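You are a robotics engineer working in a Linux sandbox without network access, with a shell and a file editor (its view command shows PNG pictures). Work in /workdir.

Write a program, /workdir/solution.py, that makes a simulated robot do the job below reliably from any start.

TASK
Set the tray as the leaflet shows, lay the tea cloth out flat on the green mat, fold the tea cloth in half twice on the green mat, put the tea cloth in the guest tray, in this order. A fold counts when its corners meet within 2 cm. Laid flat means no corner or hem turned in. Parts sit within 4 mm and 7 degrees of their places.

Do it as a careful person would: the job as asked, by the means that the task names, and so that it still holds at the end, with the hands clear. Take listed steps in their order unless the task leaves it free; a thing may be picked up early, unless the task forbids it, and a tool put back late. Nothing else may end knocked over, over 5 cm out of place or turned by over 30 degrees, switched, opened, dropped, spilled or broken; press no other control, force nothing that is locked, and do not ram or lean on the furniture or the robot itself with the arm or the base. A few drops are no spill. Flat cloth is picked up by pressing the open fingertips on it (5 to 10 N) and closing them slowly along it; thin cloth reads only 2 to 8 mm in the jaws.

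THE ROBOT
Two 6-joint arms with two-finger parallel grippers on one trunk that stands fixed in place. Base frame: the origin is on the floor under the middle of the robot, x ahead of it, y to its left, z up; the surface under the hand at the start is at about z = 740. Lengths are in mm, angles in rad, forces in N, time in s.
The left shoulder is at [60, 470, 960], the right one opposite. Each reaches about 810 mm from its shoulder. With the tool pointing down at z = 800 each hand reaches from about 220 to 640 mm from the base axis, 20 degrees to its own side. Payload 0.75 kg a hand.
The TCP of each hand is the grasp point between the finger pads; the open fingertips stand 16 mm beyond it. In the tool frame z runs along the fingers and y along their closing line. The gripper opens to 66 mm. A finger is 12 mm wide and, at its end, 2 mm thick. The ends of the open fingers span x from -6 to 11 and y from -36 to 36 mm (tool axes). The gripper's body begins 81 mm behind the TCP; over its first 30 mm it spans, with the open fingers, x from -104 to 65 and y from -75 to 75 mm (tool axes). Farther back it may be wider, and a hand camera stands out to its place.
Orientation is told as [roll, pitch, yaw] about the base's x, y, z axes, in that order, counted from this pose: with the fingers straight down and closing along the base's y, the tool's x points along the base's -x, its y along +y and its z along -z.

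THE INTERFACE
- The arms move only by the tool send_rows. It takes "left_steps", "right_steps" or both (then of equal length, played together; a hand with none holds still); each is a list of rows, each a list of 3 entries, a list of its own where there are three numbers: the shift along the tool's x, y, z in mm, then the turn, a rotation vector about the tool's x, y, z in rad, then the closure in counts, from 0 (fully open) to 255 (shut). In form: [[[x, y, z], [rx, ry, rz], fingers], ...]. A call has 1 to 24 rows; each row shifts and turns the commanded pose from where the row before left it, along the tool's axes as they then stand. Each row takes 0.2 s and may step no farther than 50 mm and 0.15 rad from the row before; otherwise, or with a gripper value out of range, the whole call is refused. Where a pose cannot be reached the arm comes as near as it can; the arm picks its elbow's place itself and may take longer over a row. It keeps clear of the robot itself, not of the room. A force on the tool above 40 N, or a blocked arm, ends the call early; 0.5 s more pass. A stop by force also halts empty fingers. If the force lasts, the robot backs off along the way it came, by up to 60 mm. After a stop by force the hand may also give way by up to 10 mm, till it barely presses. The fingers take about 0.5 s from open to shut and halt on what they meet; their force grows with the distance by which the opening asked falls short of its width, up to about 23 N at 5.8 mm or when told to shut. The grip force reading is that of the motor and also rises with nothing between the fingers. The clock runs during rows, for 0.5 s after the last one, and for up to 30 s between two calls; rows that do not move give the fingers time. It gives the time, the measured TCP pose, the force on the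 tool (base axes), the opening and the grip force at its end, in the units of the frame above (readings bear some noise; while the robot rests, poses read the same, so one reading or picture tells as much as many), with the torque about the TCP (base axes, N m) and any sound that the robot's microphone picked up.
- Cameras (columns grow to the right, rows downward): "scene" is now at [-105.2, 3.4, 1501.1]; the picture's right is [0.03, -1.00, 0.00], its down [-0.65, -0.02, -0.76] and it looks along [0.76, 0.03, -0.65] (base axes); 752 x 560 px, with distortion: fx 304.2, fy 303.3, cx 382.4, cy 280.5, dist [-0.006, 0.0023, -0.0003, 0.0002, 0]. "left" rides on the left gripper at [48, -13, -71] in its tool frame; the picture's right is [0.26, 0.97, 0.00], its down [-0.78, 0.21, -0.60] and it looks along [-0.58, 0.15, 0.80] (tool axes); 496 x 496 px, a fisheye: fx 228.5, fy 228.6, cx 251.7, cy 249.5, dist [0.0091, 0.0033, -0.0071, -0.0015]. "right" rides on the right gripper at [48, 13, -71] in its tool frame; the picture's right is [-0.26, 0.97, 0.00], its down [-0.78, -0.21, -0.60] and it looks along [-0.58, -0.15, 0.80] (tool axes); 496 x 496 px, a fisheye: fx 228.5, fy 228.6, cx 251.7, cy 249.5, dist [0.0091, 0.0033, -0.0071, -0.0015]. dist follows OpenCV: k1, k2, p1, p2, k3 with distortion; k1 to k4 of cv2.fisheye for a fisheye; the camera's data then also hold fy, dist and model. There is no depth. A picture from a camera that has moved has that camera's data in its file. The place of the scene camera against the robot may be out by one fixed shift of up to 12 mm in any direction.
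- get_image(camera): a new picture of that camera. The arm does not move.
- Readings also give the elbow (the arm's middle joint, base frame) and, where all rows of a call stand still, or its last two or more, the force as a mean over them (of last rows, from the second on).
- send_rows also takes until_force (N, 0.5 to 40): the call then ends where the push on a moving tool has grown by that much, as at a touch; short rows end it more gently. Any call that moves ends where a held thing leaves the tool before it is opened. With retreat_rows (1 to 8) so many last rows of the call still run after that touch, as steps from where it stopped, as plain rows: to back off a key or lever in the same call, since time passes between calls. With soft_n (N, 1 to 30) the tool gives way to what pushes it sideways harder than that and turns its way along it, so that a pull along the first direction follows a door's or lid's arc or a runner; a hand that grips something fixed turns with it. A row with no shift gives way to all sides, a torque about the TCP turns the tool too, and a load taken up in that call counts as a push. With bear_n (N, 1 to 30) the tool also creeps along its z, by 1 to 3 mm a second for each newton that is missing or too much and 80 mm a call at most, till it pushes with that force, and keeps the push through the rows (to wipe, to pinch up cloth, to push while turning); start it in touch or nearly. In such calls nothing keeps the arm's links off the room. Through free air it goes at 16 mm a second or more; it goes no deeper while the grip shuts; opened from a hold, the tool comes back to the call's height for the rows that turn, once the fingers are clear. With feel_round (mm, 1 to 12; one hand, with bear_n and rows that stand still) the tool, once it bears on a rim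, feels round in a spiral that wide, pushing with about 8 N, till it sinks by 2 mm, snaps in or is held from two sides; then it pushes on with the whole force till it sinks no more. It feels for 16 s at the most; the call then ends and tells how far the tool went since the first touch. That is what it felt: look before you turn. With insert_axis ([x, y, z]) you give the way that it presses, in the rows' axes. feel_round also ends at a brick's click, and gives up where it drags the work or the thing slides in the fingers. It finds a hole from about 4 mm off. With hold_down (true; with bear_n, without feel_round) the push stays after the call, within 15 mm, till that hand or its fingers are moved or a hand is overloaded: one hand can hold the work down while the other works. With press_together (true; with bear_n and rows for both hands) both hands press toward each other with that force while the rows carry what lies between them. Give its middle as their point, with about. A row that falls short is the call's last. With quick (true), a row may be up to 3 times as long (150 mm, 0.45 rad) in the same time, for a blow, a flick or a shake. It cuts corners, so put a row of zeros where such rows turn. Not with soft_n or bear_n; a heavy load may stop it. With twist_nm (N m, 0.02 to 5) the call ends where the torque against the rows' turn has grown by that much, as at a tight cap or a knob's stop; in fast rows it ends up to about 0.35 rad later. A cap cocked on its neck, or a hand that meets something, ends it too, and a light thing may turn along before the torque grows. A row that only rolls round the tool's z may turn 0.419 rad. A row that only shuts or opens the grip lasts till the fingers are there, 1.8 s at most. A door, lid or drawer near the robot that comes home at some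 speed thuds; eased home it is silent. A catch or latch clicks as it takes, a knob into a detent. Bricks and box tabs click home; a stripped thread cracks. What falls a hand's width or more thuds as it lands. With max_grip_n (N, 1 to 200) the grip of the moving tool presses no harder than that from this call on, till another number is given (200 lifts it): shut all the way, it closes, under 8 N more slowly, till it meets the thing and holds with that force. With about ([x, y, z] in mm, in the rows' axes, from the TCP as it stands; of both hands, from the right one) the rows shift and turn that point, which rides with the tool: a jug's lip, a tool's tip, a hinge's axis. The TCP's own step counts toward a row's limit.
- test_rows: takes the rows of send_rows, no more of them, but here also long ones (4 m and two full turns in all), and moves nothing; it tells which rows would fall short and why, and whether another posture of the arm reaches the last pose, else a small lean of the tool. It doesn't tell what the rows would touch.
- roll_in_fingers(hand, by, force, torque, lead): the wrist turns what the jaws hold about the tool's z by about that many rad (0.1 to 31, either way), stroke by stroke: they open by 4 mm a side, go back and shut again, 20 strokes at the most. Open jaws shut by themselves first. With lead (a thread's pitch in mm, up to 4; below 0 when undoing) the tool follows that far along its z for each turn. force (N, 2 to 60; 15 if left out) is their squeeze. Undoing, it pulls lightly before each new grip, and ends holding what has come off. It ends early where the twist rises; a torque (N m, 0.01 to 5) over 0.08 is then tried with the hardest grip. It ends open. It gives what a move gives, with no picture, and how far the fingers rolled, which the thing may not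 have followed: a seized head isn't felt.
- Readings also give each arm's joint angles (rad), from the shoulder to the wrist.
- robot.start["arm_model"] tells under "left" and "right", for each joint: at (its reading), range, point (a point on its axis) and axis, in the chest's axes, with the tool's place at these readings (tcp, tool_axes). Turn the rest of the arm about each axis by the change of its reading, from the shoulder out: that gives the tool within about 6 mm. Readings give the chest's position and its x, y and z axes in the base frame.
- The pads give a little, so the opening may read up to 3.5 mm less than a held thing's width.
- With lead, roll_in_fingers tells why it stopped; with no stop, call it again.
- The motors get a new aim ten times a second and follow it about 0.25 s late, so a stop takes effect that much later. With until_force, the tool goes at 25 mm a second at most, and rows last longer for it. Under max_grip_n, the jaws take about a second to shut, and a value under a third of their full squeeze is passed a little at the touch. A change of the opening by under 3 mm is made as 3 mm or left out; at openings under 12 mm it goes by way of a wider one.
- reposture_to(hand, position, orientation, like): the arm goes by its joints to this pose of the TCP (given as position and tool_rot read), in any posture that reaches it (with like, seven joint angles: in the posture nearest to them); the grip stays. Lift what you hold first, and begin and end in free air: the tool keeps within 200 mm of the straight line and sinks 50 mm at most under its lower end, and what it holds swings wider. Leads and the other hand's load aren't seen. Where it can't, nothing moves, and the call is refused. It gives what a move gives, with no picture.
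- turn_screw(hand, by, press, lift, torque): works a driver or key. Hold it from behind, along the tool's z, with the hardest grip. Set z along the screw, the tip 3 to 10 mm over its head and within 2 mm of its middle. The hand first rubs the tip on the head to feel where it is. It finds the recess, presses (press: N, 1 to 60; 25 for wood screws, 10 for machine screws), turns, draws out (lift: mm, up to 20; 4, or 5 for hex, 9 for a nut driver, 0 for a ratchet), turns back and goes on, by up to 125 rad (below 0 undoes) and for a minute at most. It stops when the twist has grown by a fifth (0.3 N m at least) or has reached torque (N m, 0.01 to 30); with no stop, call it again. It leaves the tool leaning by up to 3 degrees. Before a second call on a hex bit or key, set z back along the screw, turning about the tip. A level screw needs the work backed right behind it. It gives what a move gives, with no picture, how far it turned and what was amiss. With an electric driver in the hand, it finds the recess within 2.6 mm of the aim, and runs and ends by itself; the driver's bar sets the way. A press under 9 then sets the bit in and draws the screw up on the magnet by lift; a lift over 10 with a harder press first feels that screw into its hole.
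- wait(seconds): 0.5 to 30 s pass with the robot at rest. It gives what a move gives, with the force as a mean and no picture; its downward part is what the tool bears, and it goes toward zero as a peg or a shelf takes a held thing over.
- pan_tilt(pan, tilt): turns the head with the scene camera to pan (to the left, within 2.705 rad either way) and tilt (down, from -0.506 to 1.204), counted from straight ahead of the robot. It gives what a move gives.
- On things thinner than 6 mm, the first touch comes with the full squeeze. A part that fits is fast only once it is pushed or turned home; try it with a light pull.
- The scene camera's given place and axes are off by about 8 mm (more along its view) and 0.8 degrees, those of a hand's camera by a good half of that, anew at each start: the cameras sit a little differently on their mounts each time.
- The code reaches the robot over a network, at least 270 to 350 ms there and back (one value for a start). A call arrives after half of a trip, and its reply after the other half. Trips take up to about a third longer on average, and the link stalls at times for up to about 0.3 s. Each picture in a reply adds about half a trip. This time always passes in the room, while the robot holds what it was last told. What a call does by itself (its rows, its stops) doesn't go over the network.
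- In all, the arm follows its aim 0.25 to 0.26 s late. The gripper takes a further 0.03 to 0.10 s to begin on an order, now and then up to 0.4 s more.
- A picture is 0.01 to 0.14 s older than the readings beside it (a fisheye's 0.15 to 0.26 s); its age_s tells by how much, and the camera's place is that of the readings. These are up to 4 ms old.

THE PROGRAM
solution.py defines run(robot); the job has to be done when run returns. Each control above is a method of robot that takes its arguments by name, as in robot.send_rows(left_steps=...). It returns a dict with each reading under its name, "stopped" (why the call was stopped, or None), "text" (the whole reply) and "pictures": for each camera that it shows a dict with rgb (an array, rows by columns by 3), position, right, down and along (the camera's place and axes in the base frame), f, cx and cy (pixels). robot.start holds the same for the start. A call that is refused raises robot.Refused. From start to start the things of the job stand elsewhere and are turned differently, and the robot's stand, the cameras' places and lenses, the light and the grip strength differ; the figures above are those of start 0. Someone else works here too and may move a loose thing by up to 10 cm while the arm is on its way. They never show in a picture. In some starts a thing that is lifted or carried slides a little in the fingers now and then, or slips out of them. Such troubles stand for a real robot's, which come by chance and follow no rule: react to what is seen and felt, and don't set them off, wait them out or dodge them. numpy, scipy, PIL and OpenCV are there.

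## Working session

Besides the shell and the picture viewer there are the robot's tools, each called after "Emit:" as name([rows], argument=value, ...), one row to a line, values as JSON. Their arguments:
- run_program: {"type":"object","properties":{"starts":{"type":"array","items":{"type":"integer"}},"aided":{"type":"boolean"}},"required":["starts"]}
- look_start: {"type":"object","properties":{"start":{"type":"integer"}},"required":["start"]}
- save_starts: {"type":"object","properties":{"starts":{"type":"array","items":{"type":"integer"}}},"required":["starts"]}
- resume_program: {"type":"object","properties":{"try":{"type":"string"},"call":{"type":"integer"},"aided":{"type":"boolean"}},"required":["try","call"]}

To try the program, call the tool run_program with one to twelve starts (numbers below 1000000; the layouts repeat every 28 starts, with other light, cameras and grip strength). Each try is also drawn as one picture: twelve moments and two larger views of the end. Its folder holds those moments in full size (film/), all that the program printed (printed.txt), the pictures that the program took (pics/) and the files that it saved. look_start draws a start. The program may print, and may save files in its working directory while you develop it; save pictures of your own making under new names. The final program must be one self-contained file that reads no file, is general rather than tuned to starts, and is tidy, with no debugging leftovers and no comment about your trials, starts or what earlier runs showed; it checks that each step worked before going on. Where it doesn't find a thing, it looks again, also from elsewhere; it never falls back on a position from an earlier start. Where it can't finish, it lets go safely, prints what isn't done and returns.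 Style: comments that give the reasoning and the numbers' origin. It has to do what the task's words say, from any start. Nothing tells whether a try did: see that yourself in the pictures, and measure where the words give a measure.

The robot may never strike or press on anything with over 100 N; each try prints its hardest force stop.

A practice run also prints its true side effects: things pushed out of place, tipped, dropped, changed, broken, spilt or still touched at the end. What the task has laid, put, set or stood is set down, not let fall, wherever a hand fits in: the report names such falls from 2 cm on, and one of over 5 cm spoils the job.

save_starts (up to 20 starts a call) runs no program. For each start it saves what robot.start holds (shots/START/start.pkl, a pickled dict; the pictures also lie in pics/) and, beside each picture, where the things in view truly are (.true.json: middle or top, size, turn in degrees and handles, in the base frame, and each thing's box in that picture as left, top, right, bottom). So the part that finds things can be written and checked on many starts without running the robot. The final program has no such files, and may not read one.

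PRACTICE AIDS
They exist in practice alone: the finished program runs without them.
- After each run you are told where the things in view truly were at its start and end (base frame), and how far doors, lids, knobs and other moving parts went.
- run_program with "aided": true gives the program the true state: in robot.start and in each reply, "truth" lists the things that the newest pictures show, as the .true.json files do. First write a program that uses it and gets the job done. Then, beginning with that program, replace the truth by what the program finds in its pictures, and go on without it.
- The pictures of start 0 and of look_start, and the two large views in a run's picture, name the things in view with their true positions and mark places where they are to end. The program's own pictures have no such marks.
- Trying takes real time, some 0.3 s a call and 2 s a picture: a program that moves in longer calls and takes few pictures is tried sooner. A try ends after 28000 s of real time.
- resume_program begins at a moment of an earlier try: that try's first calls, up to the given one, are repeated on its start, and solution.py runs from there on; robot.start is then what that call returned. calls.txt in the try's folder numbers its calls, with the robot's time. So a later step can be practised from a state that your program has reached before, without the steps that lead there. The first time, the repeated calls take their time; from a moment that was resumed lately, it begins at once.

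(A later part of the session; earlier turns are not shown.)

```bash
cd /workdir && cat src/10_geometry.py src/20_pictures.py
```

```text
import cv2
import numpy as np
from scipy.optimize import least_squares
from scipy.spatial.transform import Rotation

HANDS = ("left", "right")
SIDE = {"left": 1.0, "right": -1.0}
UP = np.array([0.0, 0.0, 1.0])
TABLE = 740.0                       # top of the table and of the mat


class Trouble(Exception):
    """A step could not be done; the text says which."""


# ---------------------------------------------------------------- geometry

def unit(v):
    v = np.asarray(v, float)
    return v / (np.linalg.norm(v, axis=-1, keepdims=True) + 1e-12)


def norm(v):
    return np.linalg.norm(v, axis=-1)


def at(xy, z):
    """The point(s) xy at height z."""
    xy = np.asarray(xy, float)[..., :2]
    return np.concatenate([xy, np.broadcast_to(np.asarray(z, float), xy.shape[:-1])[..., None]], -1)


def heading(angle):
    return np.stack([np.cos(angle), np.sin(angle)], -1)


def bearing(v):
    return np.arctan2(v[..., 1], v[..., 0])


def wrap(angle, period=2 * np.pi):
    return (angle + period / 2) % period - period / 2


def turn(vector):
    return cv2.Rodrigues(np.asarray(vector, float))[0]


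def turn_of(matrix):
    return Rotation.from_matrix(matrix).as_rotvec()


def about_z(a):
    c, s = np.cos(a), np.sin(a)
    return np.array([[c, -s, 0], [s, c, 0], [0, 0, 1.0]])


def about_y(a):
    c, s = np.cos(a), np.sin(a)
    return np.array([[c, 0, s], [0, 1.0, 0], [-s, 0, c]])


def tool_axes(yaw, tilt=0.0, toward=None):
    """Tool axes: fingers down, the hand camera looking along yaw, then the fingers
    swung by tilt toward the bearing `toward` (yaw itself if left out)."""
    toward = yaw if toward is None else toward
    swing = turn(tilt * np.array([np.sin(toward), -np.cos(toward), 0.0]))
    return swing @ about_z(yaw) @ np.diag([-1.0, 1.0, -1.0])


def yaw_of(axes):
    return bearing(axes[:, 1]) - np.pi / 2


def left_of(v):
    return np.stack([-v[..., 1], v[..., 0]], -1)


def rectangle(place, size):
    """Corners, counter-clockwise from the near right, of a rectangle at (x, y, yaw)."""
    signs = np.array([[-1, -1], [1, -1], [1, 1], [-1, 1]]) * np.asarray(size) / 2
    return place[:2] + signs @ about_z(place[2])[:2, :2].T


def local(place, points):
    """Points in the axes of a thing at (x, y, yaw)."""
    return (np.asarray(points, float)[..., :2] - place[:2]) @ about_z(place[2])[:2, :2]


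def world(place, points):
    return np.asarray(points, float) @ about_z(place[2])[:2, :2].T + place[:2]


# -------------------------------------------------------------- kinematics
# Lengths are those of robot.start["arm_model"] with all joints at zero. The
# reading's third joint is fixed and left out; the left arm's roll joints count
# the other way round.

SHOULDER = {"left": np.array([60.0, 470.0, 960.0]), "right": np.array([60.0, -470.0, 960.0])}
JOINT_SIGN = {"left": np.array([-1.0, 1, 1, -1, 1, -1]), "right": np.ones(6)}
UPPER_ARM = np.array([59.6, 0.0, 300.0])
FOREARM = 300.0
HAND = 199.7
# The joints' ranges less a margin; the elbow and the wrist also stay clear of straight.
JOINT_LOW = np.array([-2.9, -1.7, 0.47, -2.9, 0.2, -2.9])
JOINT_HIGH = np.array([2.9, 1.17, 3.0, 2.9, 2.1, 2.9])


def forward(hand, q):
    """TCP, tool axes, elbow and wrist at joint angles q."""
    upper = about_z(q[0]) @ about_y(q[1])
    fore = upper @ about_y(q[2])
    axes = fore @ about_z(q[3]) @ about_y(q[4]) @ about_z(q[5])
    elbow = SHOULDER[hand] + upper @ UPPER_ARM
    wrist = elbow + FOREARM * fore[:, 2]
    return wrist + HAND * axes[:, 2], axes, elbow, wrist


def inverse(hand, position, axes):
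    """Elbow-up joint angles for a pose, or None beyond the arm's length."""
    w = position - HAND * axes[:, 2] - SHOULDER[hand]
    a, kink = norm(UPPER_ARM), np.arctan2(UPPER_ARM[0], UPPER_ARM[2])
    cosine = (w @ w - a * a - FOREARM ** 2) / (2 * a * FOREARM)
    if abs(cosine) > 1:
        return None
    bend = np.arccos(cosine)
    q0 = np.arctan2(w[1], w[0])
    q1 = (np.arctan2(norm(w[:2]), w[2]) - kink
          - np.arctan2(FOREARM * np.sin(bend), a + FOREARM * cosine))
    q2 = bend + kink
    m = (about_z(q0) @ about_y(q1 + q2)).T @ axes
    return np.array([q0, q1, q2, np.arctan2(m[1, 2], m[0, 2]),
                     np.arccos(np.clip(m[2, 2], -1, 1)), np.arctan2(m[2, 1], -m[2, 0])])


def camera_mount(hand):
    """Nominal place and axes (right, down, along) of a hand camera in its tool frame."""
    s = SIDE[hand]
    along = unit([-0.5767, 0.1528 * s, 0.8025])
    right = np.array([0.256 * s, 0.9667, 0.0])
    right = unit(right - along * (right @ along))
    return np.array([48.0, -12.7 * s, -70.7]), np.stack([right, np.cross(along, right), along], 1)


MOUNT = {hand: camera_mount(hand) for hand in HANDS}


# ---------------------------------------------------------------- pictures

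def sample(image, pixels):
    """Image values at any array of (column, row) positions; zero outside."""
    pixels = np.asarray(pixels, np.float32)
    flat = pixels.reshape(-1, 2)
    padded = np.concatenate([flat, np.zeros((-len(flat) % 500 or 500, 2), np.float32)]).reshape(-1, 500, 2)
    values = cv2.remap(image, padded[..., 0], padded[..., 1], cv2.INTER_LINEAR)
    return values.reshape(-1, *image.shape[2:])[:len(flat)].reshape(*pixels.shape[:-1], *image.shape[2:])


class View:
    """A picture with its lens. position and axes begin as the robot gives them and
    are then replaced by the calibrated ones."""

    def __init__(self, name, shot):
        self.name = name
        self.image = cv2.GaussianBlur(np.asarray(shot["rgb"], np.float32), (0, 0), 0.7)
        self.position = self.given_position = np.array(shot["position"], float)
        axes = np.stack([shot["right"], shot["down"], shot["along"]], 1)
        self.axes = self.given_axes = turn(turn_of(axes))
        self.centre = np.array([shot["cx"], shot["cy"]])
        self.focal = np.array([shot["f"], shot.get("fy", shot["f"])])
        self.fisheye = shot.get("model") == "fisheye"
        self.k = np.array(shot.get("dist", np.zeros(5)), float)
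        if name in HANDS:
            shift, mount = MOUNT[name]
            tool = self.axes @ mount.T
            self.joints = inverse(name, self.position - tool @ shift, tool)

    def _stretch(self, t):
        """Radial factor of the lens at angle (fisheye) or tangent t."""
        k, t2 = self.k, t * t
        if self.fisheye:
            return 1 + t2 * (k[0] + t2 * (k[1] + t2 * (k[2] + t2 * k[3])))
        return 1 + t2 * (k[0] + t2 * (k[1] + t2 * k[4]))

    def project(self, points):
        p = (np.asarray(points, float) - self.position) @ self.axes
        r = norm(p[..., :2]) + 1e-9
        t = np.minimum(np.arctan2(r, p[..., 2]), 1.4)
        t = t if self.fisheye else np.minimum(np.tan(t), 2.5)
        return self.centre + self.focal * p[..., :2] * (t * self._stretch(t) / r)[..., None]

    def rays(self, pixels):
        """Unit rays through pixels, in the camera's axes."""
        p = (np.asarray(pixels, float) - self.centre) / self.focal
        r = norm(p) + 1e-9
        t = r
        for _ in range(5):
            t = r / self._stretch(t)
        t = t if self.fisheye else np.arctan(t)
        return at(p * (np.sin(t) / r)[..., None], np.cos(t))

    def on_plane(self, pixels, z):
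        rays = self.rays(pixels) @ self.axes.T
        return self.position + rays * ((z - self.position[2]) / np.minimum(rays[..., 2], -1e-3))[..., None]

    def colours(self, points):
        return sample(self.image, self.project(points))


class Plan:
    """A view redrawn from straight above on the level plane z; rows run along x."""

    def __init__(self, view, centre, size, z, scale):
        self.scale = scale
        self.origin = np.asarray(centre, float)[:2] - np.asarray(size) / 2
        rows, columns = (np.broadcast_to(size, 2) / scale).astype(int)
        self.grid = self.origin + scale * np.moveaxis(np.mgrid[:rows, :columns], 0, -1)
        self.image = view.colours(at(self.grid, z))

    def blobs(self, mask, least_area):
        """Outlines (mm) of the mask's patches of at least that many mm2, largest first."""
        found = cv2.findContours(mask.astype(np.uint8), cv2.RETR_EXTERNAL, cv2.CHAIN_APPROX_NONE)[0]
        found = [c for c in found if cv2.contourArea(c) * self.scale ** 2 >= least_area]
        found.sort(key=cv2.contourArea, reverse=True)
        return [self.origin + self.scale * c[:, 0, ::-1] for c in found]


def area(outline):
    return cv2.contourArea(np.asarray(outline, np.float32))


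def opened(mask, size):
    kernel = cv2.getStructuringElement(cv2.MORPH_ELLIPSE, (size, size))
    return cv2.morphologyEx(mask.astype(np.uint8), cv2.MORPH_OPEN, kernel) > 0


def closed(mask, size):
    kernel = cv2.getStructuringElement(cv2.MORPH_ELLIPSE, (size, size))
    return cv2.morphologyEx(mask.astype(np.uint8), cv2.MORPH_CLOSE, kernel) > 0


# Surfaces are told apart by a = log(G/R) and b = log(B/G), which shadows and exposure
# leave alone. Their usual (a, b): mat (0.17, -0.40), table (-0.11, -0.30), wood (-0.40,
# -0.70), cloth (0.15, 0.30). The limits lie between these and allow for colour casts.

MAT_COLOUR = np.array([89.0, 106.0, 70.0])      # each camera's gains make the mat look so


def chroma(image):
    logs = np.log(image + 3.0)
    return logs[..., 1] - logs[..., 0], logs[..., 2] - logs[..., 1]


def is_mat(image):
    a, b = chroma(image)
    return (a > 0.06) & (a < 0.3) & (b < -0.22) & (image[..., 1] > 30)


def is_table(image):
    a, b = chroma(image)
    return (a < -0.02) & (a > -0.21) & (b < -0.15) & (b > -0.46) & (image[..., 0] > 70)


def is_wood(image):
    a, b = chroma(image)
    return (a < -0.24) & (b < -0.42) & (image[..., 0] > 45)


def is_blue(image):
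    return (chroma(image)[1] > 0.06) & (image[..., 2] > image[..., 0] + 7)


def is_pale(image, limit=-0.25):
    """Less yellow than table, mat and wood: paper, china, the cloth's stripes and sheen."""
    return (chroma(image)[1] > limit) & (image.max(-1) > 45)


def is_bamboo(image):
    a, b = chroma(image)
    return (a < -0.1) & (a > -0.6) & (b < -0.52) & (image[..., 0] > 45)


def is_finger(image):
    return image.max(-1) < 42


def is_lit(image):
    return image.max(-1) > 60


def border(image, inside, outside, gap=4):
    """Sub-pixel points where one kind of surface gives way to another, with outward normals."""
    found = cv2.findContours(opened(inside(image), 3).astype(np.uint8), cv2.RETR_LIST, cv2.CHAIN_APPROX_NONE)[0]
    found = [c[:, 0].astype(float) for c in found if len(c) > 60]
    if not found:
        return np.zeros((0, 2)), np.zeros((0, 2))
    points = np.concatenate([c[::2] for c in found])
    along = np.concatenate([(np.roll(c, -4, 0) - np.roll(c, 4, 0))[::2] for c in found])
    normals = unit(along[:, ::-1] * [-1, 1])
    steps = np.arange(-gap, gap + 1.01, 0.5)
    cuts = sample(image, points[:, None] + steps[:, None] * normals[:, None])
    clean = inside(cuts[:, :2]).all(1) & outside(cuts[:, -2:]).all(1)
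    points, normals, cuts = points[clean], normals[clean], cuts[clean]
    change = cuts[:, -1] - cuts[:, 0]
    share = np.einsum("nsk,nk->ns", cuts - cuts[:, :1], change) / (change ** 2).sum(1)[:, None]
    offsets = steps[-1] - 0.5 * (np.clip(share, 0, 1).sum(1) - 0.5)
    return points + offsets[:, None] * normals, normals
```

```bash
cd /workdir && cat src/40_arms.py src/50_room.py
```

```text
# ------------------------------------------------------------------ motion
# A joint comes to rest short of its aim by its friction, and the shoulder and elbow sag.
# Both were read off joint angles against commands and are added to the aim beforehand.

FRICTION = np.array([2.3, 12.5, 7.0, 2.5, 3.0, 2.5]) * 1e-3     # rad
TAKE_UP = np.array([2.0, 2.0, 5.0, 4.0, 4.0, 4.0]) * 1e-3       # travel over which it is added
STIFFNESS = 2.0                         # N per mm that the aim lies below a surface
FULL_OPEN = 66.0
FAST, STEADY, SLOW = 34.0, 20.0, 8.0    # mm a row
TURN_ARM = 300.0                        # a turn of 1 rad counts as so many mm of path


def sag(hand, q):
    elbow, wrist = (norm((p - SHOULDER[hand])[:2]) for p in forward(hand, q)[2:])
    return np.array([0, 2.3e-5 * (elbow + 1.4 * wrist), 2.7e-5 * (wrist - elbow), 0, 0, 0])


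def between(a, b, share):
    """The pose that share of the way from pose a to pose b."""
    return a[0] + share * (b[0] - a[0]), a[1] @ turn(share * turn_of(a[1].T @ b[1]))


class Arms:
    """Both arms in the calibrated frame. A pose is (fingertips' middle, tool axes)."""

    def __init__(self, robot):
        self.robot = robot
        self.calibration = Calibration(np.zeros(3), np.zeros(3))
        self.q, self.opening, self.force = {}, {}, {}
        self._read(robot.start)
        self.aim = {hand: self.q[hand] - sag(hand, self.q[hand]) for hand in HANDS}
        self.closure = {hand: 0 for hand in HANDS}

    def _read(self, reply):
        self.reply = reply
        for hand in HANDS:
            axes = Rotation.from_euler("xyz", reply[hand + "_tool_rot"]).as_matrix() @ tool_axes(0.0)
            q = inverse(hand, np.array(reply[hand + "_position"], float), axes)
            read = np.array(reply[hand + "_joint angles"])[[0, 1, 3, 4, 5, 6]] * JOINT_SIGN[hand]
            self.q[hand] = q if q is not None and abs(q - read).max() < 0.02 else read
            self.opening[hand] = reply[hand + "_grip_width"]
            self.force[hand] = np.array(reply.get(hand + "_mean force", reply[hand + "_contact_force"]))

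    def pose(self, hand, q=None):
        position, axes = self.calibration.tool(hand, self.q[hand] if q is None else q)
        return position + axes @ TIP, axes

    def joints(self, hand, pose):
        return self.calibration.joints(hand, pose[0] - pose[1] @ TIP, pose[1])

    def look(self, camera):
        view = View(camera, self.robot.get_image(camera=camera)["pictures"][camera])
        view.opening = self.opening.get(camera)
        view.image *= self.calibration.gain.get(camera, 1)
        return self.calibration.place(view)

    def _send(self, aims, bearable="as was asked", **options):
        """Play joint aims, one a row and hand. Returns whether it was stopped for the bearable reason."""
        count = len(next(iter(aims.values())))
        size = int(np.ceil(count / np.ceil(count / 24)))
        for first in range(0, count, size):
            steps = {}
            for hand, series in aims.items():
                steps[hand + "_steps"] = rows = []
                position, axes = forward(hand, self.aim[hand])[:2]
                for aim, closure in series[first:first + size]:
                    ahead, turned = forward(hand, aim)[:2]
                    shift, twist = (ahead - position) @ axes, turn_of(axes.T @ turned)
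                    rows.append([shift.round(3).tolist(), twist.round(5).tolist(), int(closure)])
                    position, axes, self.aim[hand], self.closure[hand] = ahead, turned, aim, closure
            reply = self.robot.send_rows(**steps, **options)
            self._read(reply)
            if reply["stopped"]:
                for hand in aims:       # a stop sets the command to the measured pose
                    self.aim[hand] = self.q[hand].copy()
                if bearable not in reply["stopped"]:
                    raise Trouble("a move was " + reply["stopped"].split(";")[0])
                return True
        return False

    def _track(self, hand, poses, lengths, shares):
        """Joint angles at those shares of a chain of straight lines from the present pose."""
        chain = [self.pose(hand)] + poses
        ends = np.r_[0, np.cumsum(lengths)]
        track = []
        for s in shares * ends[-1]:
            i = min(np.searchsorted(ends, s, "right"), len(poses)) - 1
            track.append(self.joints(hand, between(chain[i], chain[i + 1], (s - ends[i]) / lengths[i])))
        if track[-1] is None:
            raise Trouble("the %s hand can't reach %s" % (hand, poses[-1][0].round()))
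        # Where the line leaves the arm's range, the joints go straight across the gap.
        track = [self.q[hand]] + track
        known = [i for i, q in enumerate(track) if q is not None]
        return np.array([np.interp(np.arange(1, len(track)), known, [track[i][j] for i in known])
                         for j in range(6)]).T

    def _lengths(self, hand, poses):
        chain = [self.pose(hand)] + poses
        return [max(norm(b[0] - a[0]), TURN_ARM * norm(turn_of(a[1].T @ b[1])), 1e-3)
                for a, b in zip(chain, chain[1:])]

    def move(self, paths, speed=FAST, opening=None, free=True, **options):
        """Move hands through poses: paths is {hand: pose or list of poses}. Paths with equally
        many poses keep step. opening is one width, or two between which it changes on the way.
        free says that the hands end clear of everything."""
        paths = {hand: path if isinstance(path, list) else [path] for hand, path in paths.items()}
        lengths = {hand: self._lengths(hand, path) for hand, path in paths.items()}
        if len({len(path) for path in paths.values()}) == 1:
            lengths = dict.fromkeys(paths, np.max(list(lengths.values()), 0))
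        length = max(sum(legs) for legs in lengths.values())
        count = int(np.ceil(length / speed))
        while True:
            # Ease in and out, so that nothing swings and the joints end on their friction's edge.
            pace = np.ones(count)
            if length > 8:
                pace = np.r_[0.5, pace[1:], 0.55, 0.25]
            shares = np.cumsum(pace) / pace.sum()
            tracks = {hand: self._track(hand, path, lengths[hand], shares) for hand, path in paths.items()}
            aims, leans = {}, {}
            for hand, track in tracks.items():
                closures = [self.closure[hand] if opening is None else
                            self.counts(np.interp(share, (0, 1), np.broadcast_to(opening, 2))) for share in shares]
                before = self.q[hand]
                lean = np.clip((self.aim[hand] + sag(hand, before) - before) / FRICTION, -1, 1)
                aims[hand], sure = [], np.zeros(6)
                for q, closure in zip(track, closures):
                    lean = np.clip(lean + (q - before) / TAKE_UP, -1, 1)
                    sure = np.where((q - before) * lean >= 0, sure + abs(q - before), 0)
                    aims[hand].append((q - sag(hand, q) + lean * FRICTION, closure))
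                    before = q
                leans[hand] = lean, sure > 2 * TAKE_UP
            if all(self._within_a_row(hand, aims[hand]) for hand in aims):
                break
            count += 1 + count // 4
        gaps = [hands_apart([self.pose(hand, tracks[hand][i] if hand in tracks else None) for hand in HANDS])
                for i in range(len(shares))]
        if min(gaps) < min(-4.0, gaps[0] - 1):      # the model is some 15 mm too fat
            raise Trouble("the hands would touch each other")
        stopped = self._send(aims, **options)
        if free and not stopped:
            # What a joint still lacks is a steady error of the aim; later moves make up for it.
            for hand, (lean, moved) in leans.items():
                resting = self.q[hand] - sag(hand, self.q[hand]) + lean * FRICTION
                self.aim[hand] = np.where(moved, resting, self.aim[hand])
        return stopped

    def _within_a_row(self, hand, aims):
        poses = [forward(hand, aim)[:2] for aim in [self.aim[hand]] + [a[0] for a in aims]]
        return all(norm(b[0] - a[0]) < 49 and norm(turn_of(a[1].T @ b[1])) < 0.147
                   for a, b in zip(poses, poses[1:]))

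    def centre(self, targets, offset=np.zeros(3), within=0.7):
        """Bring the fingertips, or a point at that offset from them in the tool's axes, over
        {hand: (x, y)}. Only the arm's foot and the wrist turn: they have little friction."""
        def spot(hand, q):
            position, axes = self.calibration.tool(hand, q)
            return (position + axes @ (TIP + offset))[:2]

        for _ in range(4):
            aims = {}
            for hand, target in targets.items():
                here = spot(hand, self.q[hand])
                if norm(target[:2] - here) > within:
                    joints = np.eye(6)[[0, 4]]
                    levers = np.array([spot(hand, self.q[hand] + 1e-3 * j) - here for j in joints]) / 1e-3
                    change = np.linalg.solve(levers.T, target[:2] - here) @ joints
                    aims[hand] = [(self.aim[hand] + np.clip(1.1 * change, -0.03, 0.03), self.closure[hand])]
            if not aims:
                break
            self._send(aims)

    @staticmethod
    def counts(opening):
        return int(round(255 * (1 - np.clip(opening / FULL_OPEN, 0, 1))))

    def grip(self, hands, openings, **options):
        """Rows that stand still and take the fingers through these openings (mm)."""
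        self._send({hand: [(self.aim[hand], self.counts(w)) for w in openings] for hand in hands}, **options)

    def glide(self, hands, openings):
        """The same at an even 0.2 s a row: a slight roll to and fro keeps rows from waiting."""
        roll = np.array([0, 0, 0, 0, 0, 0.002])
        aims = {hand: self.aim[hand] for hand in hands}
        rows = {hand: [(aims[hand] + i % 2 * roll, self.counts(w)) for i, w in enumerate(openings)] for hand in hands}
        # Cloth that brushes the pads while it buckles can count as a thing that got lost.
        if self._send(rows, "left the tool"):
            self._send({hand: rows[hand][-1:] for hand in hands}, "left the tool")

    def press(self, hands, force):
        """With the fingertips on something, shift their aim until they push with about that force.
        Returns how far each aim was raised."""
        raised = dict.fromkeys(hands, 0.0)
        for _ in range(3):
            aims = {}
            for hand in hands:
                step = np.clip((self.force[hand][2] - force) / STIFFNESS, -4, 3)
                position, axes = forward(hand, self.aim[hand])[:2]
                aim = inverse(hand, position + step * UP, axes)
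                if abs(step) > 1.2 and aim is not None:
                    aims[hand] = [(aim, self.closure[hand])]
                    raised[hand] += step
            if not aims:
                break
            self._send(aims)
        return raised

    def reaches(self, hand, pose):
        """Whether the pose leaves every joint room for corrections."""
        q = self.joints(hand, pose)
        return q is not None and (q > JOINT_LOW + 0.09).all() and (q < JOINT_HIGH - 0.06).all()

    def swung(self, hand, point, axes, least=0.0, most=1.3):
        """A pose at point: these axes with the fingers swung away from the shoulder (close by,
        toward it) just as far as the reach needs. None if there is none."""
        outward = bearing(point - SHOULDER[hand])
        for tilt in sorted(np.arange(least - 0.6, most + 1e-6, 0.03), key=lambda tilt: abs(tilt - least)):
            pose = np.array(point, float), turn(tilt * np.array([np.sin(outward), -np.cos(outward), 0])) @ axes
            if self.reaches(hand, pose):
                return pose
        return None

    def reaching(self, hand, point, yaw=None, least=0.0, most=1.0):
        """The same from upright fingers."""
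        yaw = bearing(point - SHOULDER[hand]) if yaw is None else yaw
        return self.swung(hand, point, tool_axes(yaw), least, most)

    def parked(self, hand):
        """Beside the table's middle, where the hand hides nothing from the scene camera."""
        return np.array([290.0, 640.0 * SIDE[hand], 985.0]), tool_axes(0.0)

    def park(self, hands=HANDS):
        paths = {}
        for hand in hands:
            position, axes = self.pose(hand)
            # Up first: at 900 the fingertips clear all that stands on the table.
            rise = self.swung(hand, at(position, 900.0), axes) if position[2] < 880 else None
            paths[hand] = ([rise] if rise else []) + [self.parked(hand)]
        self.move(paths)


def calibrate(arms):
    """Find mat and tray, and fit the errors of arms and cameras."""
    arms.park()
    for pan, tilt in ((0.0, 0.85), (0.0, 0.7), (0.25, 0.95), (-0.25, 0.95)):
        arms.robot.pan_tilt(pan=pan, tilt=tilt)
        arms.robot.wait(seconds=0.5)
        scene = arms.look("scene")
        mat, tray = find_mat_and_tray(scene)
        if mat is not None and tray is not None:
            break
    else:
        raise Trouble("the green mat or the guest tray was not found")
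    calibration = arms.calibration = Calibration(mat, tray)
    views = {"scene": [scene], "left": [], "right": []}
    # Each hand looks at the edges from places and turns that move every joint. Entries:
    # x from the mat's middle, y from it toward the hand's side, height, yaw inward, tilt.
    near_mat = [(-160, 40, 980, 0.2, 0.0), (-60, 20, 900, 0.9, 0.4), (-150, 0, 890, -0.1, 0.0)]
    aside = [(-130, 290, 960, 0.5, 0.0), (0, 270, 900, 0.8, 0.0), (-140, 250, 900, 0.0, 0.35)]
    for first in HANDS:
        for stations in zip(near_mat, aside):
            poses = {}
            for hand in HANDS:
                x, y, z, yaw, tilt = stations[hand != first]
                point = at(mat[:2] + [x, y * SIDE[hand]], z)
                point[0] = np.clip(point[0], 280, 430)      # short of the leaflet
                poses[hand] = arms.reaching(hand, point, -yaw * SIDE[hand], tilt)
            arms.move({hand: pose for hand, pose in poses.items() if pose})
            arms.grip(HANDS, [FULL_OPEN])
            for hand in HANDS:
                views[hand].append(arms.look(hand))
    for series in views.values():
        calibration.balance(series)
        for view in series:
            calibration.add(view)
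    fitted = calibration.solve()
    calibration.sightings = []
    for hand in HANDS:
        if fitted.get((hand, "mat"), 0) < 200 or fitted.get((hand, "fingers"), 0) < 100:
            raise Trouble("the %s hand's camera could not be calibrated" % hand)
    return fitted



# --------------------------------------------------------------- obstacles

BASKET_SIZE = np.array([180.0, 200.0])
BASKET_TOP = TABLE + 30.0
BASKET_FLOOR = TABLE + 5.0
LEAFLET_TOP = TABLE + 270.0


# The gripper as boxes in its tool frame, from its silhouettes: the fingers' rails, the block
# on its stalk, the camera, the motor with the wrist.
HAND_BOXES = np.array([[[-38, -77, -112], [30, 77, -64]], [[-116, -30, -138], [-30, 30, -94]],
                       [[28, -28, -112], [66, 28, -55]], [[-42, -42, -235], [46, 42, -110]]]) - TIP
HAND_BODY = np.concatenate([np.stack(np.meshgrid(*(np.linspace(a, b, 2 + int((b - a) / 24)) for a, b in box.T)), -1)
                           .reshape(-1, 3) for box in HAND_BOXES])


def hand_points(opening):
    """Points all over a hand in its tool axes, counted from the fingertips' middle. A finger
    widens from 12 x 2 mm at its end to about 44 x 42 mm at the body."""
    fingers = [[x - TIP[0], s * (opening / 2 + y), -back] for back in (0, 8, 16, 26, 38, 52, 68, 84)
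               for x in (max(-1.5 - 0.38 * back, -22), 3.5, min(8.5 + 0.2 * back, 22))
               for y in (0, 2 + back / 2) for s in (-1, 1)]
    return np.concatenate([HAND_BODY, fingers])


def hands_apart(poses):
    """The gap between the two grippers at these poses."""
    if norm(poses[0][0] - poses[1][0]) > 450:
        return 100.0
    gaps = []
    for (position, axes), (other, other_axes) in (poses, poses[::-1]):
        points = ((position + hand_points(50.0) @ axes.T - other) @ other_axes)[:, None]
        beyond = np.maximum(HAND_BOXES[:, 0] - points, points - HAND_BOXES[:, 1])
        gaps.append((norm(np.maximum(beyond, 0)) + np.minimum(beyond.max(-1), 0)).min())
    return min(*gaps, 100.0)


class Room:
    """What stands on the table, each thing as an upright box with rounded corners."""

    def __init__(self):
        self.things = {}

    def put(self, name, place, size, top, rounding=0.0):
        self.things[name] = np.array(place, float), np.array(size) / 2 - rounding, top, rounding

    def beside(self, name, points):
        """How far points lie outside a thing, seen from above."""
        if name not in self.things:
            return np.full(np.shape(points)[:-1], np.inf)
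        place, half, _, rounding = self.things[name]
        beyond = abs(local(place, points)) - half
        return norm(np.maximum(beyond, 0)) + np.minimum(beyond.max(-1), 0) - rounding

    def distance(self, points, skip=()):
        """The least gap between any of the points and any thing."""
        return min((np.maximum(self.beside(name, points), points[..., 2] - thing[2]).min()
                    for name, thing in self.things.items() if name not in skip), default=np.inf)

    def clearance(self, pose, opening, skip=()):
        """The gap that a hand leaves to the things, and its body to the table."""
        points = pose[0] + hand_points(opening) @ pose[1].T
        return min(self.distance(points, skip), points[:len(HAND_BODY), 2].min() - TABLE)

    def find_basket(self, scene, tray):
        """By its size. Cloth in it hides stretches of the rim, so it is also tried with the cloth."""
        plan = Plan(scene, (480, 100), (560, 1100), BASKET_TOP - 5, 2.0)
        elsewhere = (abs(local(tray, plan.grid)) < TRAY_SIZE / 2 + 30).all(-1) | (self.beside("leaflet", plan.grid) < 0)
        bamboo = opened(is_bamboo(plan.image) & ~elsewhere, 2)
        for mask in (bamboo, closed(bamboo | cloth_mask(plan), 3)):
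            for outline in plan.blobs(mask, 1500):
                place, size = box_of(outline)
                within = (abs(local(place, plan.grid)) < size / 2).all(-1)
                if (abs(np.sort(size) - BASKET_SIZE) < 22).all() and bamboo[within].mean() > 0.05:
                    self.put("basket", place, np.maximum(size, BASKET_SIZE[np.argsort(size)]), BASKET_TOP, 25.0)
                    return

    def find_leaflet(self, scene, mat):
        """The leaflet leans back from its foot, which is the near border of the big pale patch."""
        plan = Plan(scene, mat[:2] + [290, 0], (320, 900), TABLE, 2.0)
        for outline in plan.blobs(opened(is_pale(plan.image), 3), 15000)[:1]:
            ys = np.unique(outline[:, 1])
            xs = np.array([outline[outline[:, 1] == y, 0].min() for y in ys])
            half = len(ys) // 2
            slope = np.median((xs[half:2 * half] - xs[:half]) / (ys[half:2 * half] - ys[:half]))
            foot = np.median(xs - slope * ys)
            ends = np.percentile(ys[abs(xs - slope * ys - foot) < 12], [0, 100])
            place = np.array([foot + slope * ends.mean(), ends.mean(), -np.arctan(slope)])
            self.put("leaflet", np.r_[world(place, [90, 0]), place[2]], (180, np.ptp(ends) + 10), LEAFLET_TOP)
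```

```bash
cd /workdir && cat src/70_seeing_cloth.py src/80_cloth.py
```

```text
# -------------------------------------------------------- seeing the cloth

CLOTH = 300.0                       # the side of the square tea cloth
STRIPES = np.array([1, 3, 5]) / 6   # where its white stripes meet two of its hems


def cloth_mask(plan):
    """The blue parts and the stripes and sheen between them."""
    blue = opened(is_blue(plan.image), 3)
    beside = cv2.distanceTransform(np.uint8(~blue), cv2.DIST_L2, 3) * plan.scale < 7
    return opened(closed(blue, int(11 / plan.scale) | 1) | (beside & is_pale(plan.image, -0.17)), 3)


class Corner:
    """A tip of an outline: where it is, its angle, and which way the cloth lies from it."""

    def __init__(self, outline, index):
        self.index, self.point = index, outline[index]
        arms = [outline[(index + s * np.arange(4, 17)) % len(outline)] for s in (-1, 1)]
        self.back, self.ahead = (unit(arm[-5:].mean(0) - arm[:5].mean(0)) for arm in arms)
        self.angle = (bearing(self.back) - bearing(self.ahead)) % (2 * np.pi)
        self.inward = heading(bearing(self.ahead) + self.angle / 2)
        # Blur rounds a tip off, and a turned-in tip is missing altogether: the gap between
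        # the outline and the point where its two edges would meet tells which.
        a, b = (arm.mean(0) for arm in arms)
        along = np.linalg.lstsq(np.stack([self.back, -self.ahead], 1), b - a, rcond=None)[0][0]
        self.tip = a + along * self.back
        self.blunt = norm(outline - self.tip).min()
        if self.blunt > 6:
            self.tip = self.point


class Shape:
    """The cloth's outline on a level plane, counter-clockwise in steps of 2 mm."""
    STEP = 2.0

    def __init__(self, view, outline, z):
        self.view, self.z = view, z
        if cv2.contourArea(np.float32(outline), oriented=True) < 0:
            outline = outline[::-1]
        outline = sum(np.roll(outline, k, 0) for k in range(-2, 3)) / 5
        ring = np.concatenate([outline, outline[:1]])
        run = np.r_[0, np.cumsum(norm(np.diff(ring, axis=0)))]
        self.outline = np.stack([np.interp(np.arange(0, run[-1], self.STEP), run, c) for c in ring.T], 1)
        self.area = area(self.outline)
        self.place, self.size = box_of(self.outline)
        back, ahead = (np.roll(self.outline, k, 0) - self.outline for k in (11, -11))
        angle = (bearing(back) - bearing(ahead)) % (2 * np.pi)
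        sharpest = angle <= np.min([np.roll(angle, k) for k in range(-10, 11)], 0)
        self.corners = [Corner(self.outline, i) for i in np.flatnonzero(sharpest & (angle < 2.45))]
        for corner in self.corners:
            self._judge(corner)

    @classmethod
    def seen(cls, view, centre, size, z=TABLE + 2, scale=1.0, least_area=6000):
        plan = Plan(view, centre, size, z, scale)
        found = plan.blobs(cloth_mask(plan), least_area)
        return cls(view, found[0], z) if found else None

    def depth(self, points):
        """How far inside the outline points lie; negative outside."""
        ring = np.float32(self.outline)
        points = np.asarray(points, float)
        found = [cv2.pointPolygonTest(ring, tuple(p), True) for p in points.reshape(-1, 2)]
        return np.reshape(found, points.shape[:-1])

    def edge(self, first, second):
        """The outline from one corner on to another."""
        count = (second.index - first.index) % len(self.outline)
        return np.roll(self.outline, -first.index, 0)[:count + 1]

    def _stripes(self, corner, way):
        """How far from a corner white stripes meet the outline, going on (1) or back (-1)."""
        steps = np.arange(9, 50)
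        rim = self.outline[(corner.index + way * steps) % len(self.outline)]
        along = unit(np.roll(self.outline, -4, 0) - np.roll(self.outline, 4, 0))
        inward = left_of(along[(corner.index + way * steps) % len(self.outline)])
        red = np.mean([self.view.colours(at(rim + depth * inward, self.z))[:, 0] for depth in (10, 13, 16)], 0)
        # A stripe gives back about three times the red of the blue ground; sheen up to 1.5 times.
        peaks = (red > 1.6 * np.percentile(red, 40)) & (red >= np.roll(red, 1)) & (red >= np.roll(red, -1))
        return norm(rim[peaks] - corner.tip)

    def _judge(self, corner):
        """At a real corner a stripe meets one of the two hems a sixth of the side away, and none
        meets the other. striped says which (1 ahead, -1 back); it is 0 at the end of a fold."""
        corner.striped = 0
        if 0.9 < corner.angle < 2.0:
            ahead, back = self._stripes(corner, 1), self._stripes(corner, -1)
            for way, these, others in ((1, ahead, back), (-1, back, ahead)):
                if len(these) and (abs(these - STRIPES[0] * CLOTH) < 13).all() and not (others < 75).any():
                    corner.striped = way

    def hem(self, first, second):
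        """Whether the outline from one corner to the next could be one whole hem."""
        length = self.STEP * (len(self.edge(first, second)) - 1)
        return 0.8 * CLOTH < length < 1.1 * CLOTH and norm(first.tip - second.tip) > 0.85 * length

    def nearest(self, point, within=np.inf):
        """The corner nearest to a point; None if there is none so near."""
        near = [corner for corner in self.corners if norm(corner.tip - point) < within]
        return min(near, key=lambda corner: norm(corner.tip - point), default=None)

    def inside(self, point, way, depth):
        """The spot on the line through point along `way` where it has entered the cloth by depth."""
        line = point + np.arange(-40.0, 60.0)[:, None] * way
        return line[np.argmax(self.depth(line) > 0)] + depth * way

    def square(self):
        """The four corners, counter-clockwise from the near right, if the cloth lies open with
        no more than ripples in it; else None."""
        corners = [self.nearest(point, 60) for point in rectangle(self.place, self.size)]
        if all(corners) and self.area > 0.75 * CLOTH ** 2 and all(
                first.angle < 2.0 and self.hem(first, second) for first, second in zip(corners, corners[1:] + corners)):
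            return corners
        return None


def square_place(tips):
    """The place (x, y, yaw) of the square that fits four tips best."""
    centre, model = tips.mean(0), rectangle(np.zeros(3), (1, 1))
    return np.r_[centre, np.arctan2((left_of(model) * (tips - centre)).sum(), (model * (tips - centre)).sum())]


# ------------------------------------------------------ handling the cloth

PINCH_FORCE = 7.0       # N on the open fingertips; the task says 5 to 10
CORNER_GRIP = 42.0      # openings to pinch from: narrow at a corner, to gather little,
FOLD_GRIP = 58.0        # and wide on a fold line, so that all layers buckle
CORNER_TILT = 0.3       # keeps the grippers' bodies apart at the two ends of a hem
# How a hanging strip comes down taut while its foot stays put, from a catenary that
# friction just holds: the hand's way ahead and its height, as shares of the length.
LAYING = np.array([[0, 1.05], [0.17, 0.93], [0.35, 0.82], [0.52, 0.69], [0.68, 0.54], [0.8, 0.41],
                   [0.88, 0.29], [0.94, 0.18], [0.98, 0.08], [1, 0]])


def rising(start, end):
    """Stations from one to another, up first and across later."""
    shares = np.arange(1, 7)[:, None] / 6
    return start + shares ** np.array([1.5, 1.5, 0.8, 1.5, 1.5])[:len(start)] * (end - start)


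def laying(start, end, length):
    """Stations that lay down what hangs by that length. What the way has beyond the length
    is used up early: brushing over the mat turns the hem backward, so that it can't tuck in."""
    way = norm((end - start)[:2])
    brushed = np.minimum(np.linspace(0, 2.2, len(LAYING)), 1) * max(way - length, 0)
    ahead = LAYING[:, 0] * length + brushed
    stations = start + (ahead / ahead[-1])[:, None] * (end - start)
    stations[:, 2] = end[2] + LAYING[:, 1] * length
    return stations


class Pair:
    """Both hands as they hold one line of the cloth. A station is that line's middle (x, y, z),
    its bearing from the right hand to the left, and its length."""

    def __init__(self, arms, poses, upright=False):
        self.arms = arms
        left, right = (poses[hand][0] for hand in HANDS)
        self.start = np.r_[(left + right) / 2, bearing(left - right), norm((left - right)[:2])]
        self.axes = {hand: tool_axes(yaw_of(axes), CORNER_TILT) if upright else axes
                     for hand, (_, axes) in poses.items()}

    def station(self, xy, z, turned=0.0):
        return np.r_[xy, z, self.start[3] + turned, self.start[4]]

    def paths(self, stations):
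        """The hands' poses at the stations; None if they can't reach or would meet."""
        paths = {hand: [] for hand in HANDS}
        for x, y, z, angle, span in stations:
            poses = [self.arms.swung(hand, at([x, y] + SIDE[hand] * span / 2 * heading(angle), z),
                                     about_z(angle - self.start[3]) @ self.axes[hand]) for hand in HANDS]
            if not all(poses) or hands_apart(poses) < 6:
                return None
            for hand, pose in zip(HANDS, poses):
                paths[hand].append(pose)
        return paths

    def go(self, stations, speed, **options):
        paths = self.paths(stations)
        if paths is None:
            raise Trouble("the hands can't reach where the cloth has to go")
        self.arms.move(paths, speed, **options)


class ClothHands:
    """Looking at the cloth, pinching it, stroking it and letting it go."""

    def __init__(self, arms, room):
        self.arms, self.room = arms, room
        self.mat, self.tray = arms.calibration.value["mat"], arms.calibration.value["tray"]

    def survey(self):
        """The cloth's outline from the scene camera, with the hands out of the way."""
        self.arms.park()
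        scene = self.arms.look("scene")
        self.room.find_leaflet(scene, self.mat)
        self.room.find_basket(scene, self.tray)
        shape = Shape.seen(scene, self.mat[:2], (560, 1300))
        if shape is None:
            raise Trouble("the tea cloth is not to be seen")
        return shape

    def free_width(self):
        """The stretch of y over which the mat is free of the basket."""
        ys = self.mat[1] + np.arange(-200.0, 201.0, 2.0)
        xs = self.mat[0] + np.arange(-170.0, 171.0, 20.0)
        free = self.room.beside("basket", np.stack(np.meshgrid(xs, ys), -1)).min(1) > 0
        return ys[0], ys[np.argmin(np.r_[free, False]) - 1]

    def come_over(self, poses, opening):
        """To low poses; from afar by way of a height that clears all on the table."""
        paths = {}
        for hand, (point, axes) in poses.items():
            above = None
            if norm((self.arms.pose(hand)[0] - point)[:2]) > 100:
                above = self.arms.swung(hand, at(point + [0, 50 * SIDE[hand], 0], max(point[2], 880.0)), axes)
            paths[hand] = [above or (point, axes), (point, axes)]
        self.arms.move(paths, opening=opening)

    def close_up(self, poses, height, size):
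        """Hover over the poses and outline the cloth there with each hand's own camera."""
        self.come_over({hand: self.arms.swung(hand, point + height * UP, axes) or (point + 45 * UP, axes)
                        for hand, (point, axes) in poses.items()}, FULL_OPEN)
        self.arms.grip(poses, [FULL_OPEN])
        return {hand: Shape.seen(self.arms.look(hand), point, size, point[2], size / 400, 1000)
                for hand, (point, _) in poses.items()}

    def touching(self, hand, xy, yaw, opening, least=0.0, floor=TABLE, skip=()):
        """Both fingertips on the floor round xy, closing across yaw. For reach the hand tilts
        about its closing line only, so that both fingers press alike. None if there is no room."""
        for tilt in np.arange(least, 0.86, 0.04):
            axes = tool_axes(yaw, tilt)
            # Tilted, a fingertip stands on its corner, 5 mm from its middle.
            point = at(xy, floor) - axes @ np.array([5.0, 0, 0.9]) * min(1, tilt / 0.15)
            if self.arms.reaches(hand, (point, axes)) and self.arms.joints(hand, (point + 45 * UP, axes)) is not None:
                return (point, axes) if self.room.clearance((point, axes), opening, skip) > 4 else None
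        return None

    def corner_pose(self, hand, shape, corner, yaw, opening=CORNER_GRIP):
        """The pinch nearest to a corner that has both fingertips well on the cloth, or None."""
        across = left_of(heading(yaw)) * (opening / 2 + 1)
        for inset in np.arange(22.0, 80.0, 2.0):
            spots = corner.tip + inset * corner.inward + np.arange(-10, 11, 2)[:, None] * left_of(corner.inward)
            margins = np.minimum(shape.depth(spots + across), shape.depth(spots - across))
            if margins.max() > 5.5:
                return self.touching(hand, spots[margins.argmax()], yaw, opening, CORNER_TILT)
        return None

    def corner_poses(self, hand, shape, corner):
        """The best few pinches. Closing across the corner leaves the least crease; other ways
        serve where reach or room forbid that."""
        poses = []
        for twist in (0.0, 0.4, -0.4, 0.8, -0.8, np.pi / 2):
            for flip in (0.0, np.pi):
                pose = len(poses) < 5 and self.corner_pose(hand, shape, corner, bearing(corner.inward) + twist + flip)
                poses += [pose] if pose else []
        return poses

    def bear_down(self, poses, force):
        """From just above, press the fingertips on the cloth. Returns each aim's height over its pose."""
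        self.arms.move({hand: (point - 2 * UP, axes) for hand, (point, axes) in poses.items()}, SLOW, free=False)
        return {hand: raised - 2 for hand, raised in self.arms.press(poses, force).items()}

    def pinch(self, poses, opening, lift=20.0):
        """Press the open fingertips on the cloth, close slowly and lift a little. Returns the
        hands that got nothing."""
        arms = self.arms
        self.come_over({hand: (point + 30 * UP, axes) for hand, (point, axes) in poses.items()}, opening)
        self.bear_down(poses, PINCH_FORCE)
        # Under 12 mm the jaws go by way of a wider opening, so the last step is one jump.
        arms.glide(poses, np.linspace(opening, 14, 9)[1:])
        arms.grip(poses, [0, 0])
        arms.move({hand: (point + lift * UP, axes) for hand, (point, axes) in poses.items()}, SLOW)
        return [hand for hand in poses if not self.holds(hand)]

    def holds(self, hand):
        return self.arms.closure[hand] == 255 and self.arms.opening[hand] > 0.6

    def pinch_corners(self, corners, poses):
        """Pinch {hand: corner} at about these poses, each placed anew by a close look.
        Returns how far from the tips the hands hold."""
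        insets = {}
        for opening in (CORNER_GRIP, FOLD_GRIP):
            for hand, near in self.close_up(poses, 70.0, 180.0).items():
                found = near and near.nearest(corners[hand].tip, 25)
                pose = found and self.corner_pose(hand, near, found, yaw_of(poses[hand][1]), opening)
                if not pose:
                    raise Trouble("a corner of the tea cloth is not where it was")
                poses, insets[hand] = {**poses, hand: pose}, norm(pose[0][:2] - found.tip)
            poses = {hand: poses[hand] for hand in self.pinch(poses, opening)}
            if not poses:
                return insets
        raise Trouble("a corner of the tea cloth could not be pinched")

    def unpinch(self, hands, opening):
        """The pinch backwards: pressing while the fingers open irons its crease out."""
        poses = {}
        for hand in hands:
            point, axes = self.arms.pose(hand)
            poses[hand] = self.touching(hand, point[:2], yaw_of(axes), opening)
        pressing = {hand: pose for hand, pose in poses.items() if pose}
        if pressing:
            self.bear_down(pressing, PINCH_FORCE - 1)
        self.arms.glide(hands, np.r_[np.linspace(14, opening, 6), opening, opening])
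        self.back_off(hands)

    def let_go(self, hands):
        self.arms.grip(hands, [32.0])
        self.back_off(hands)

    def back_off(self, hands):
        paths = {}
        for hand in hands:
            point, axes = self.arms.pose(hand)
            paths[hand] = [self.arms.swung(hand, point + way, axes) or (point, axes)
                           for way in (12 * UP, 20 * UP - 50 * axes[:, 2])]
        self.arms.move(paths, 14)

    def stroking(self, hand, start, end):
        """The two poses of a stroke with shut fingers, or None."""
        yaw = bearing((start + end) / 2 - SHOULDER[hand][:2])
        farther = max(start, end, key=lambda xy: norm(xy - SHOULDER[hand][:2]))
        for yaw in (yaw, yaw + 0.6, yaw - 0.6):
            pose = self.touching(hand, farther, yaw, 0.0)
            if pose:
                path = [(pose[0] + at(xy - farther, 0.0), pose[1]) for xy in (start, end)]
                if all(self.arms.reaches(hand, pose) and self.room.clearance(pose, 0.0) > 2 for pose in path):
                    return path
        return None

    def stroke(self, paths):
        """Press shut fingertips on the cloth and slide them: the cloth clings to them more than to the mat."""
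        starts = {hand: path[0] for hand, path in paths.items()}
        self.come_over({hand: (point + 35 * UP, axes) for hand, (point, axes) in starts.items()}, 0.0)
        heights = self.bear_down(starts, PINCH_FORCE)
        self.arms.move({hand: [(point + (heights[hand] - 1) * UP, axes) for point, axes in path]
                        for hand, path in paths.items()}, SLOW, free=False)
        self.back_off(paths)
```

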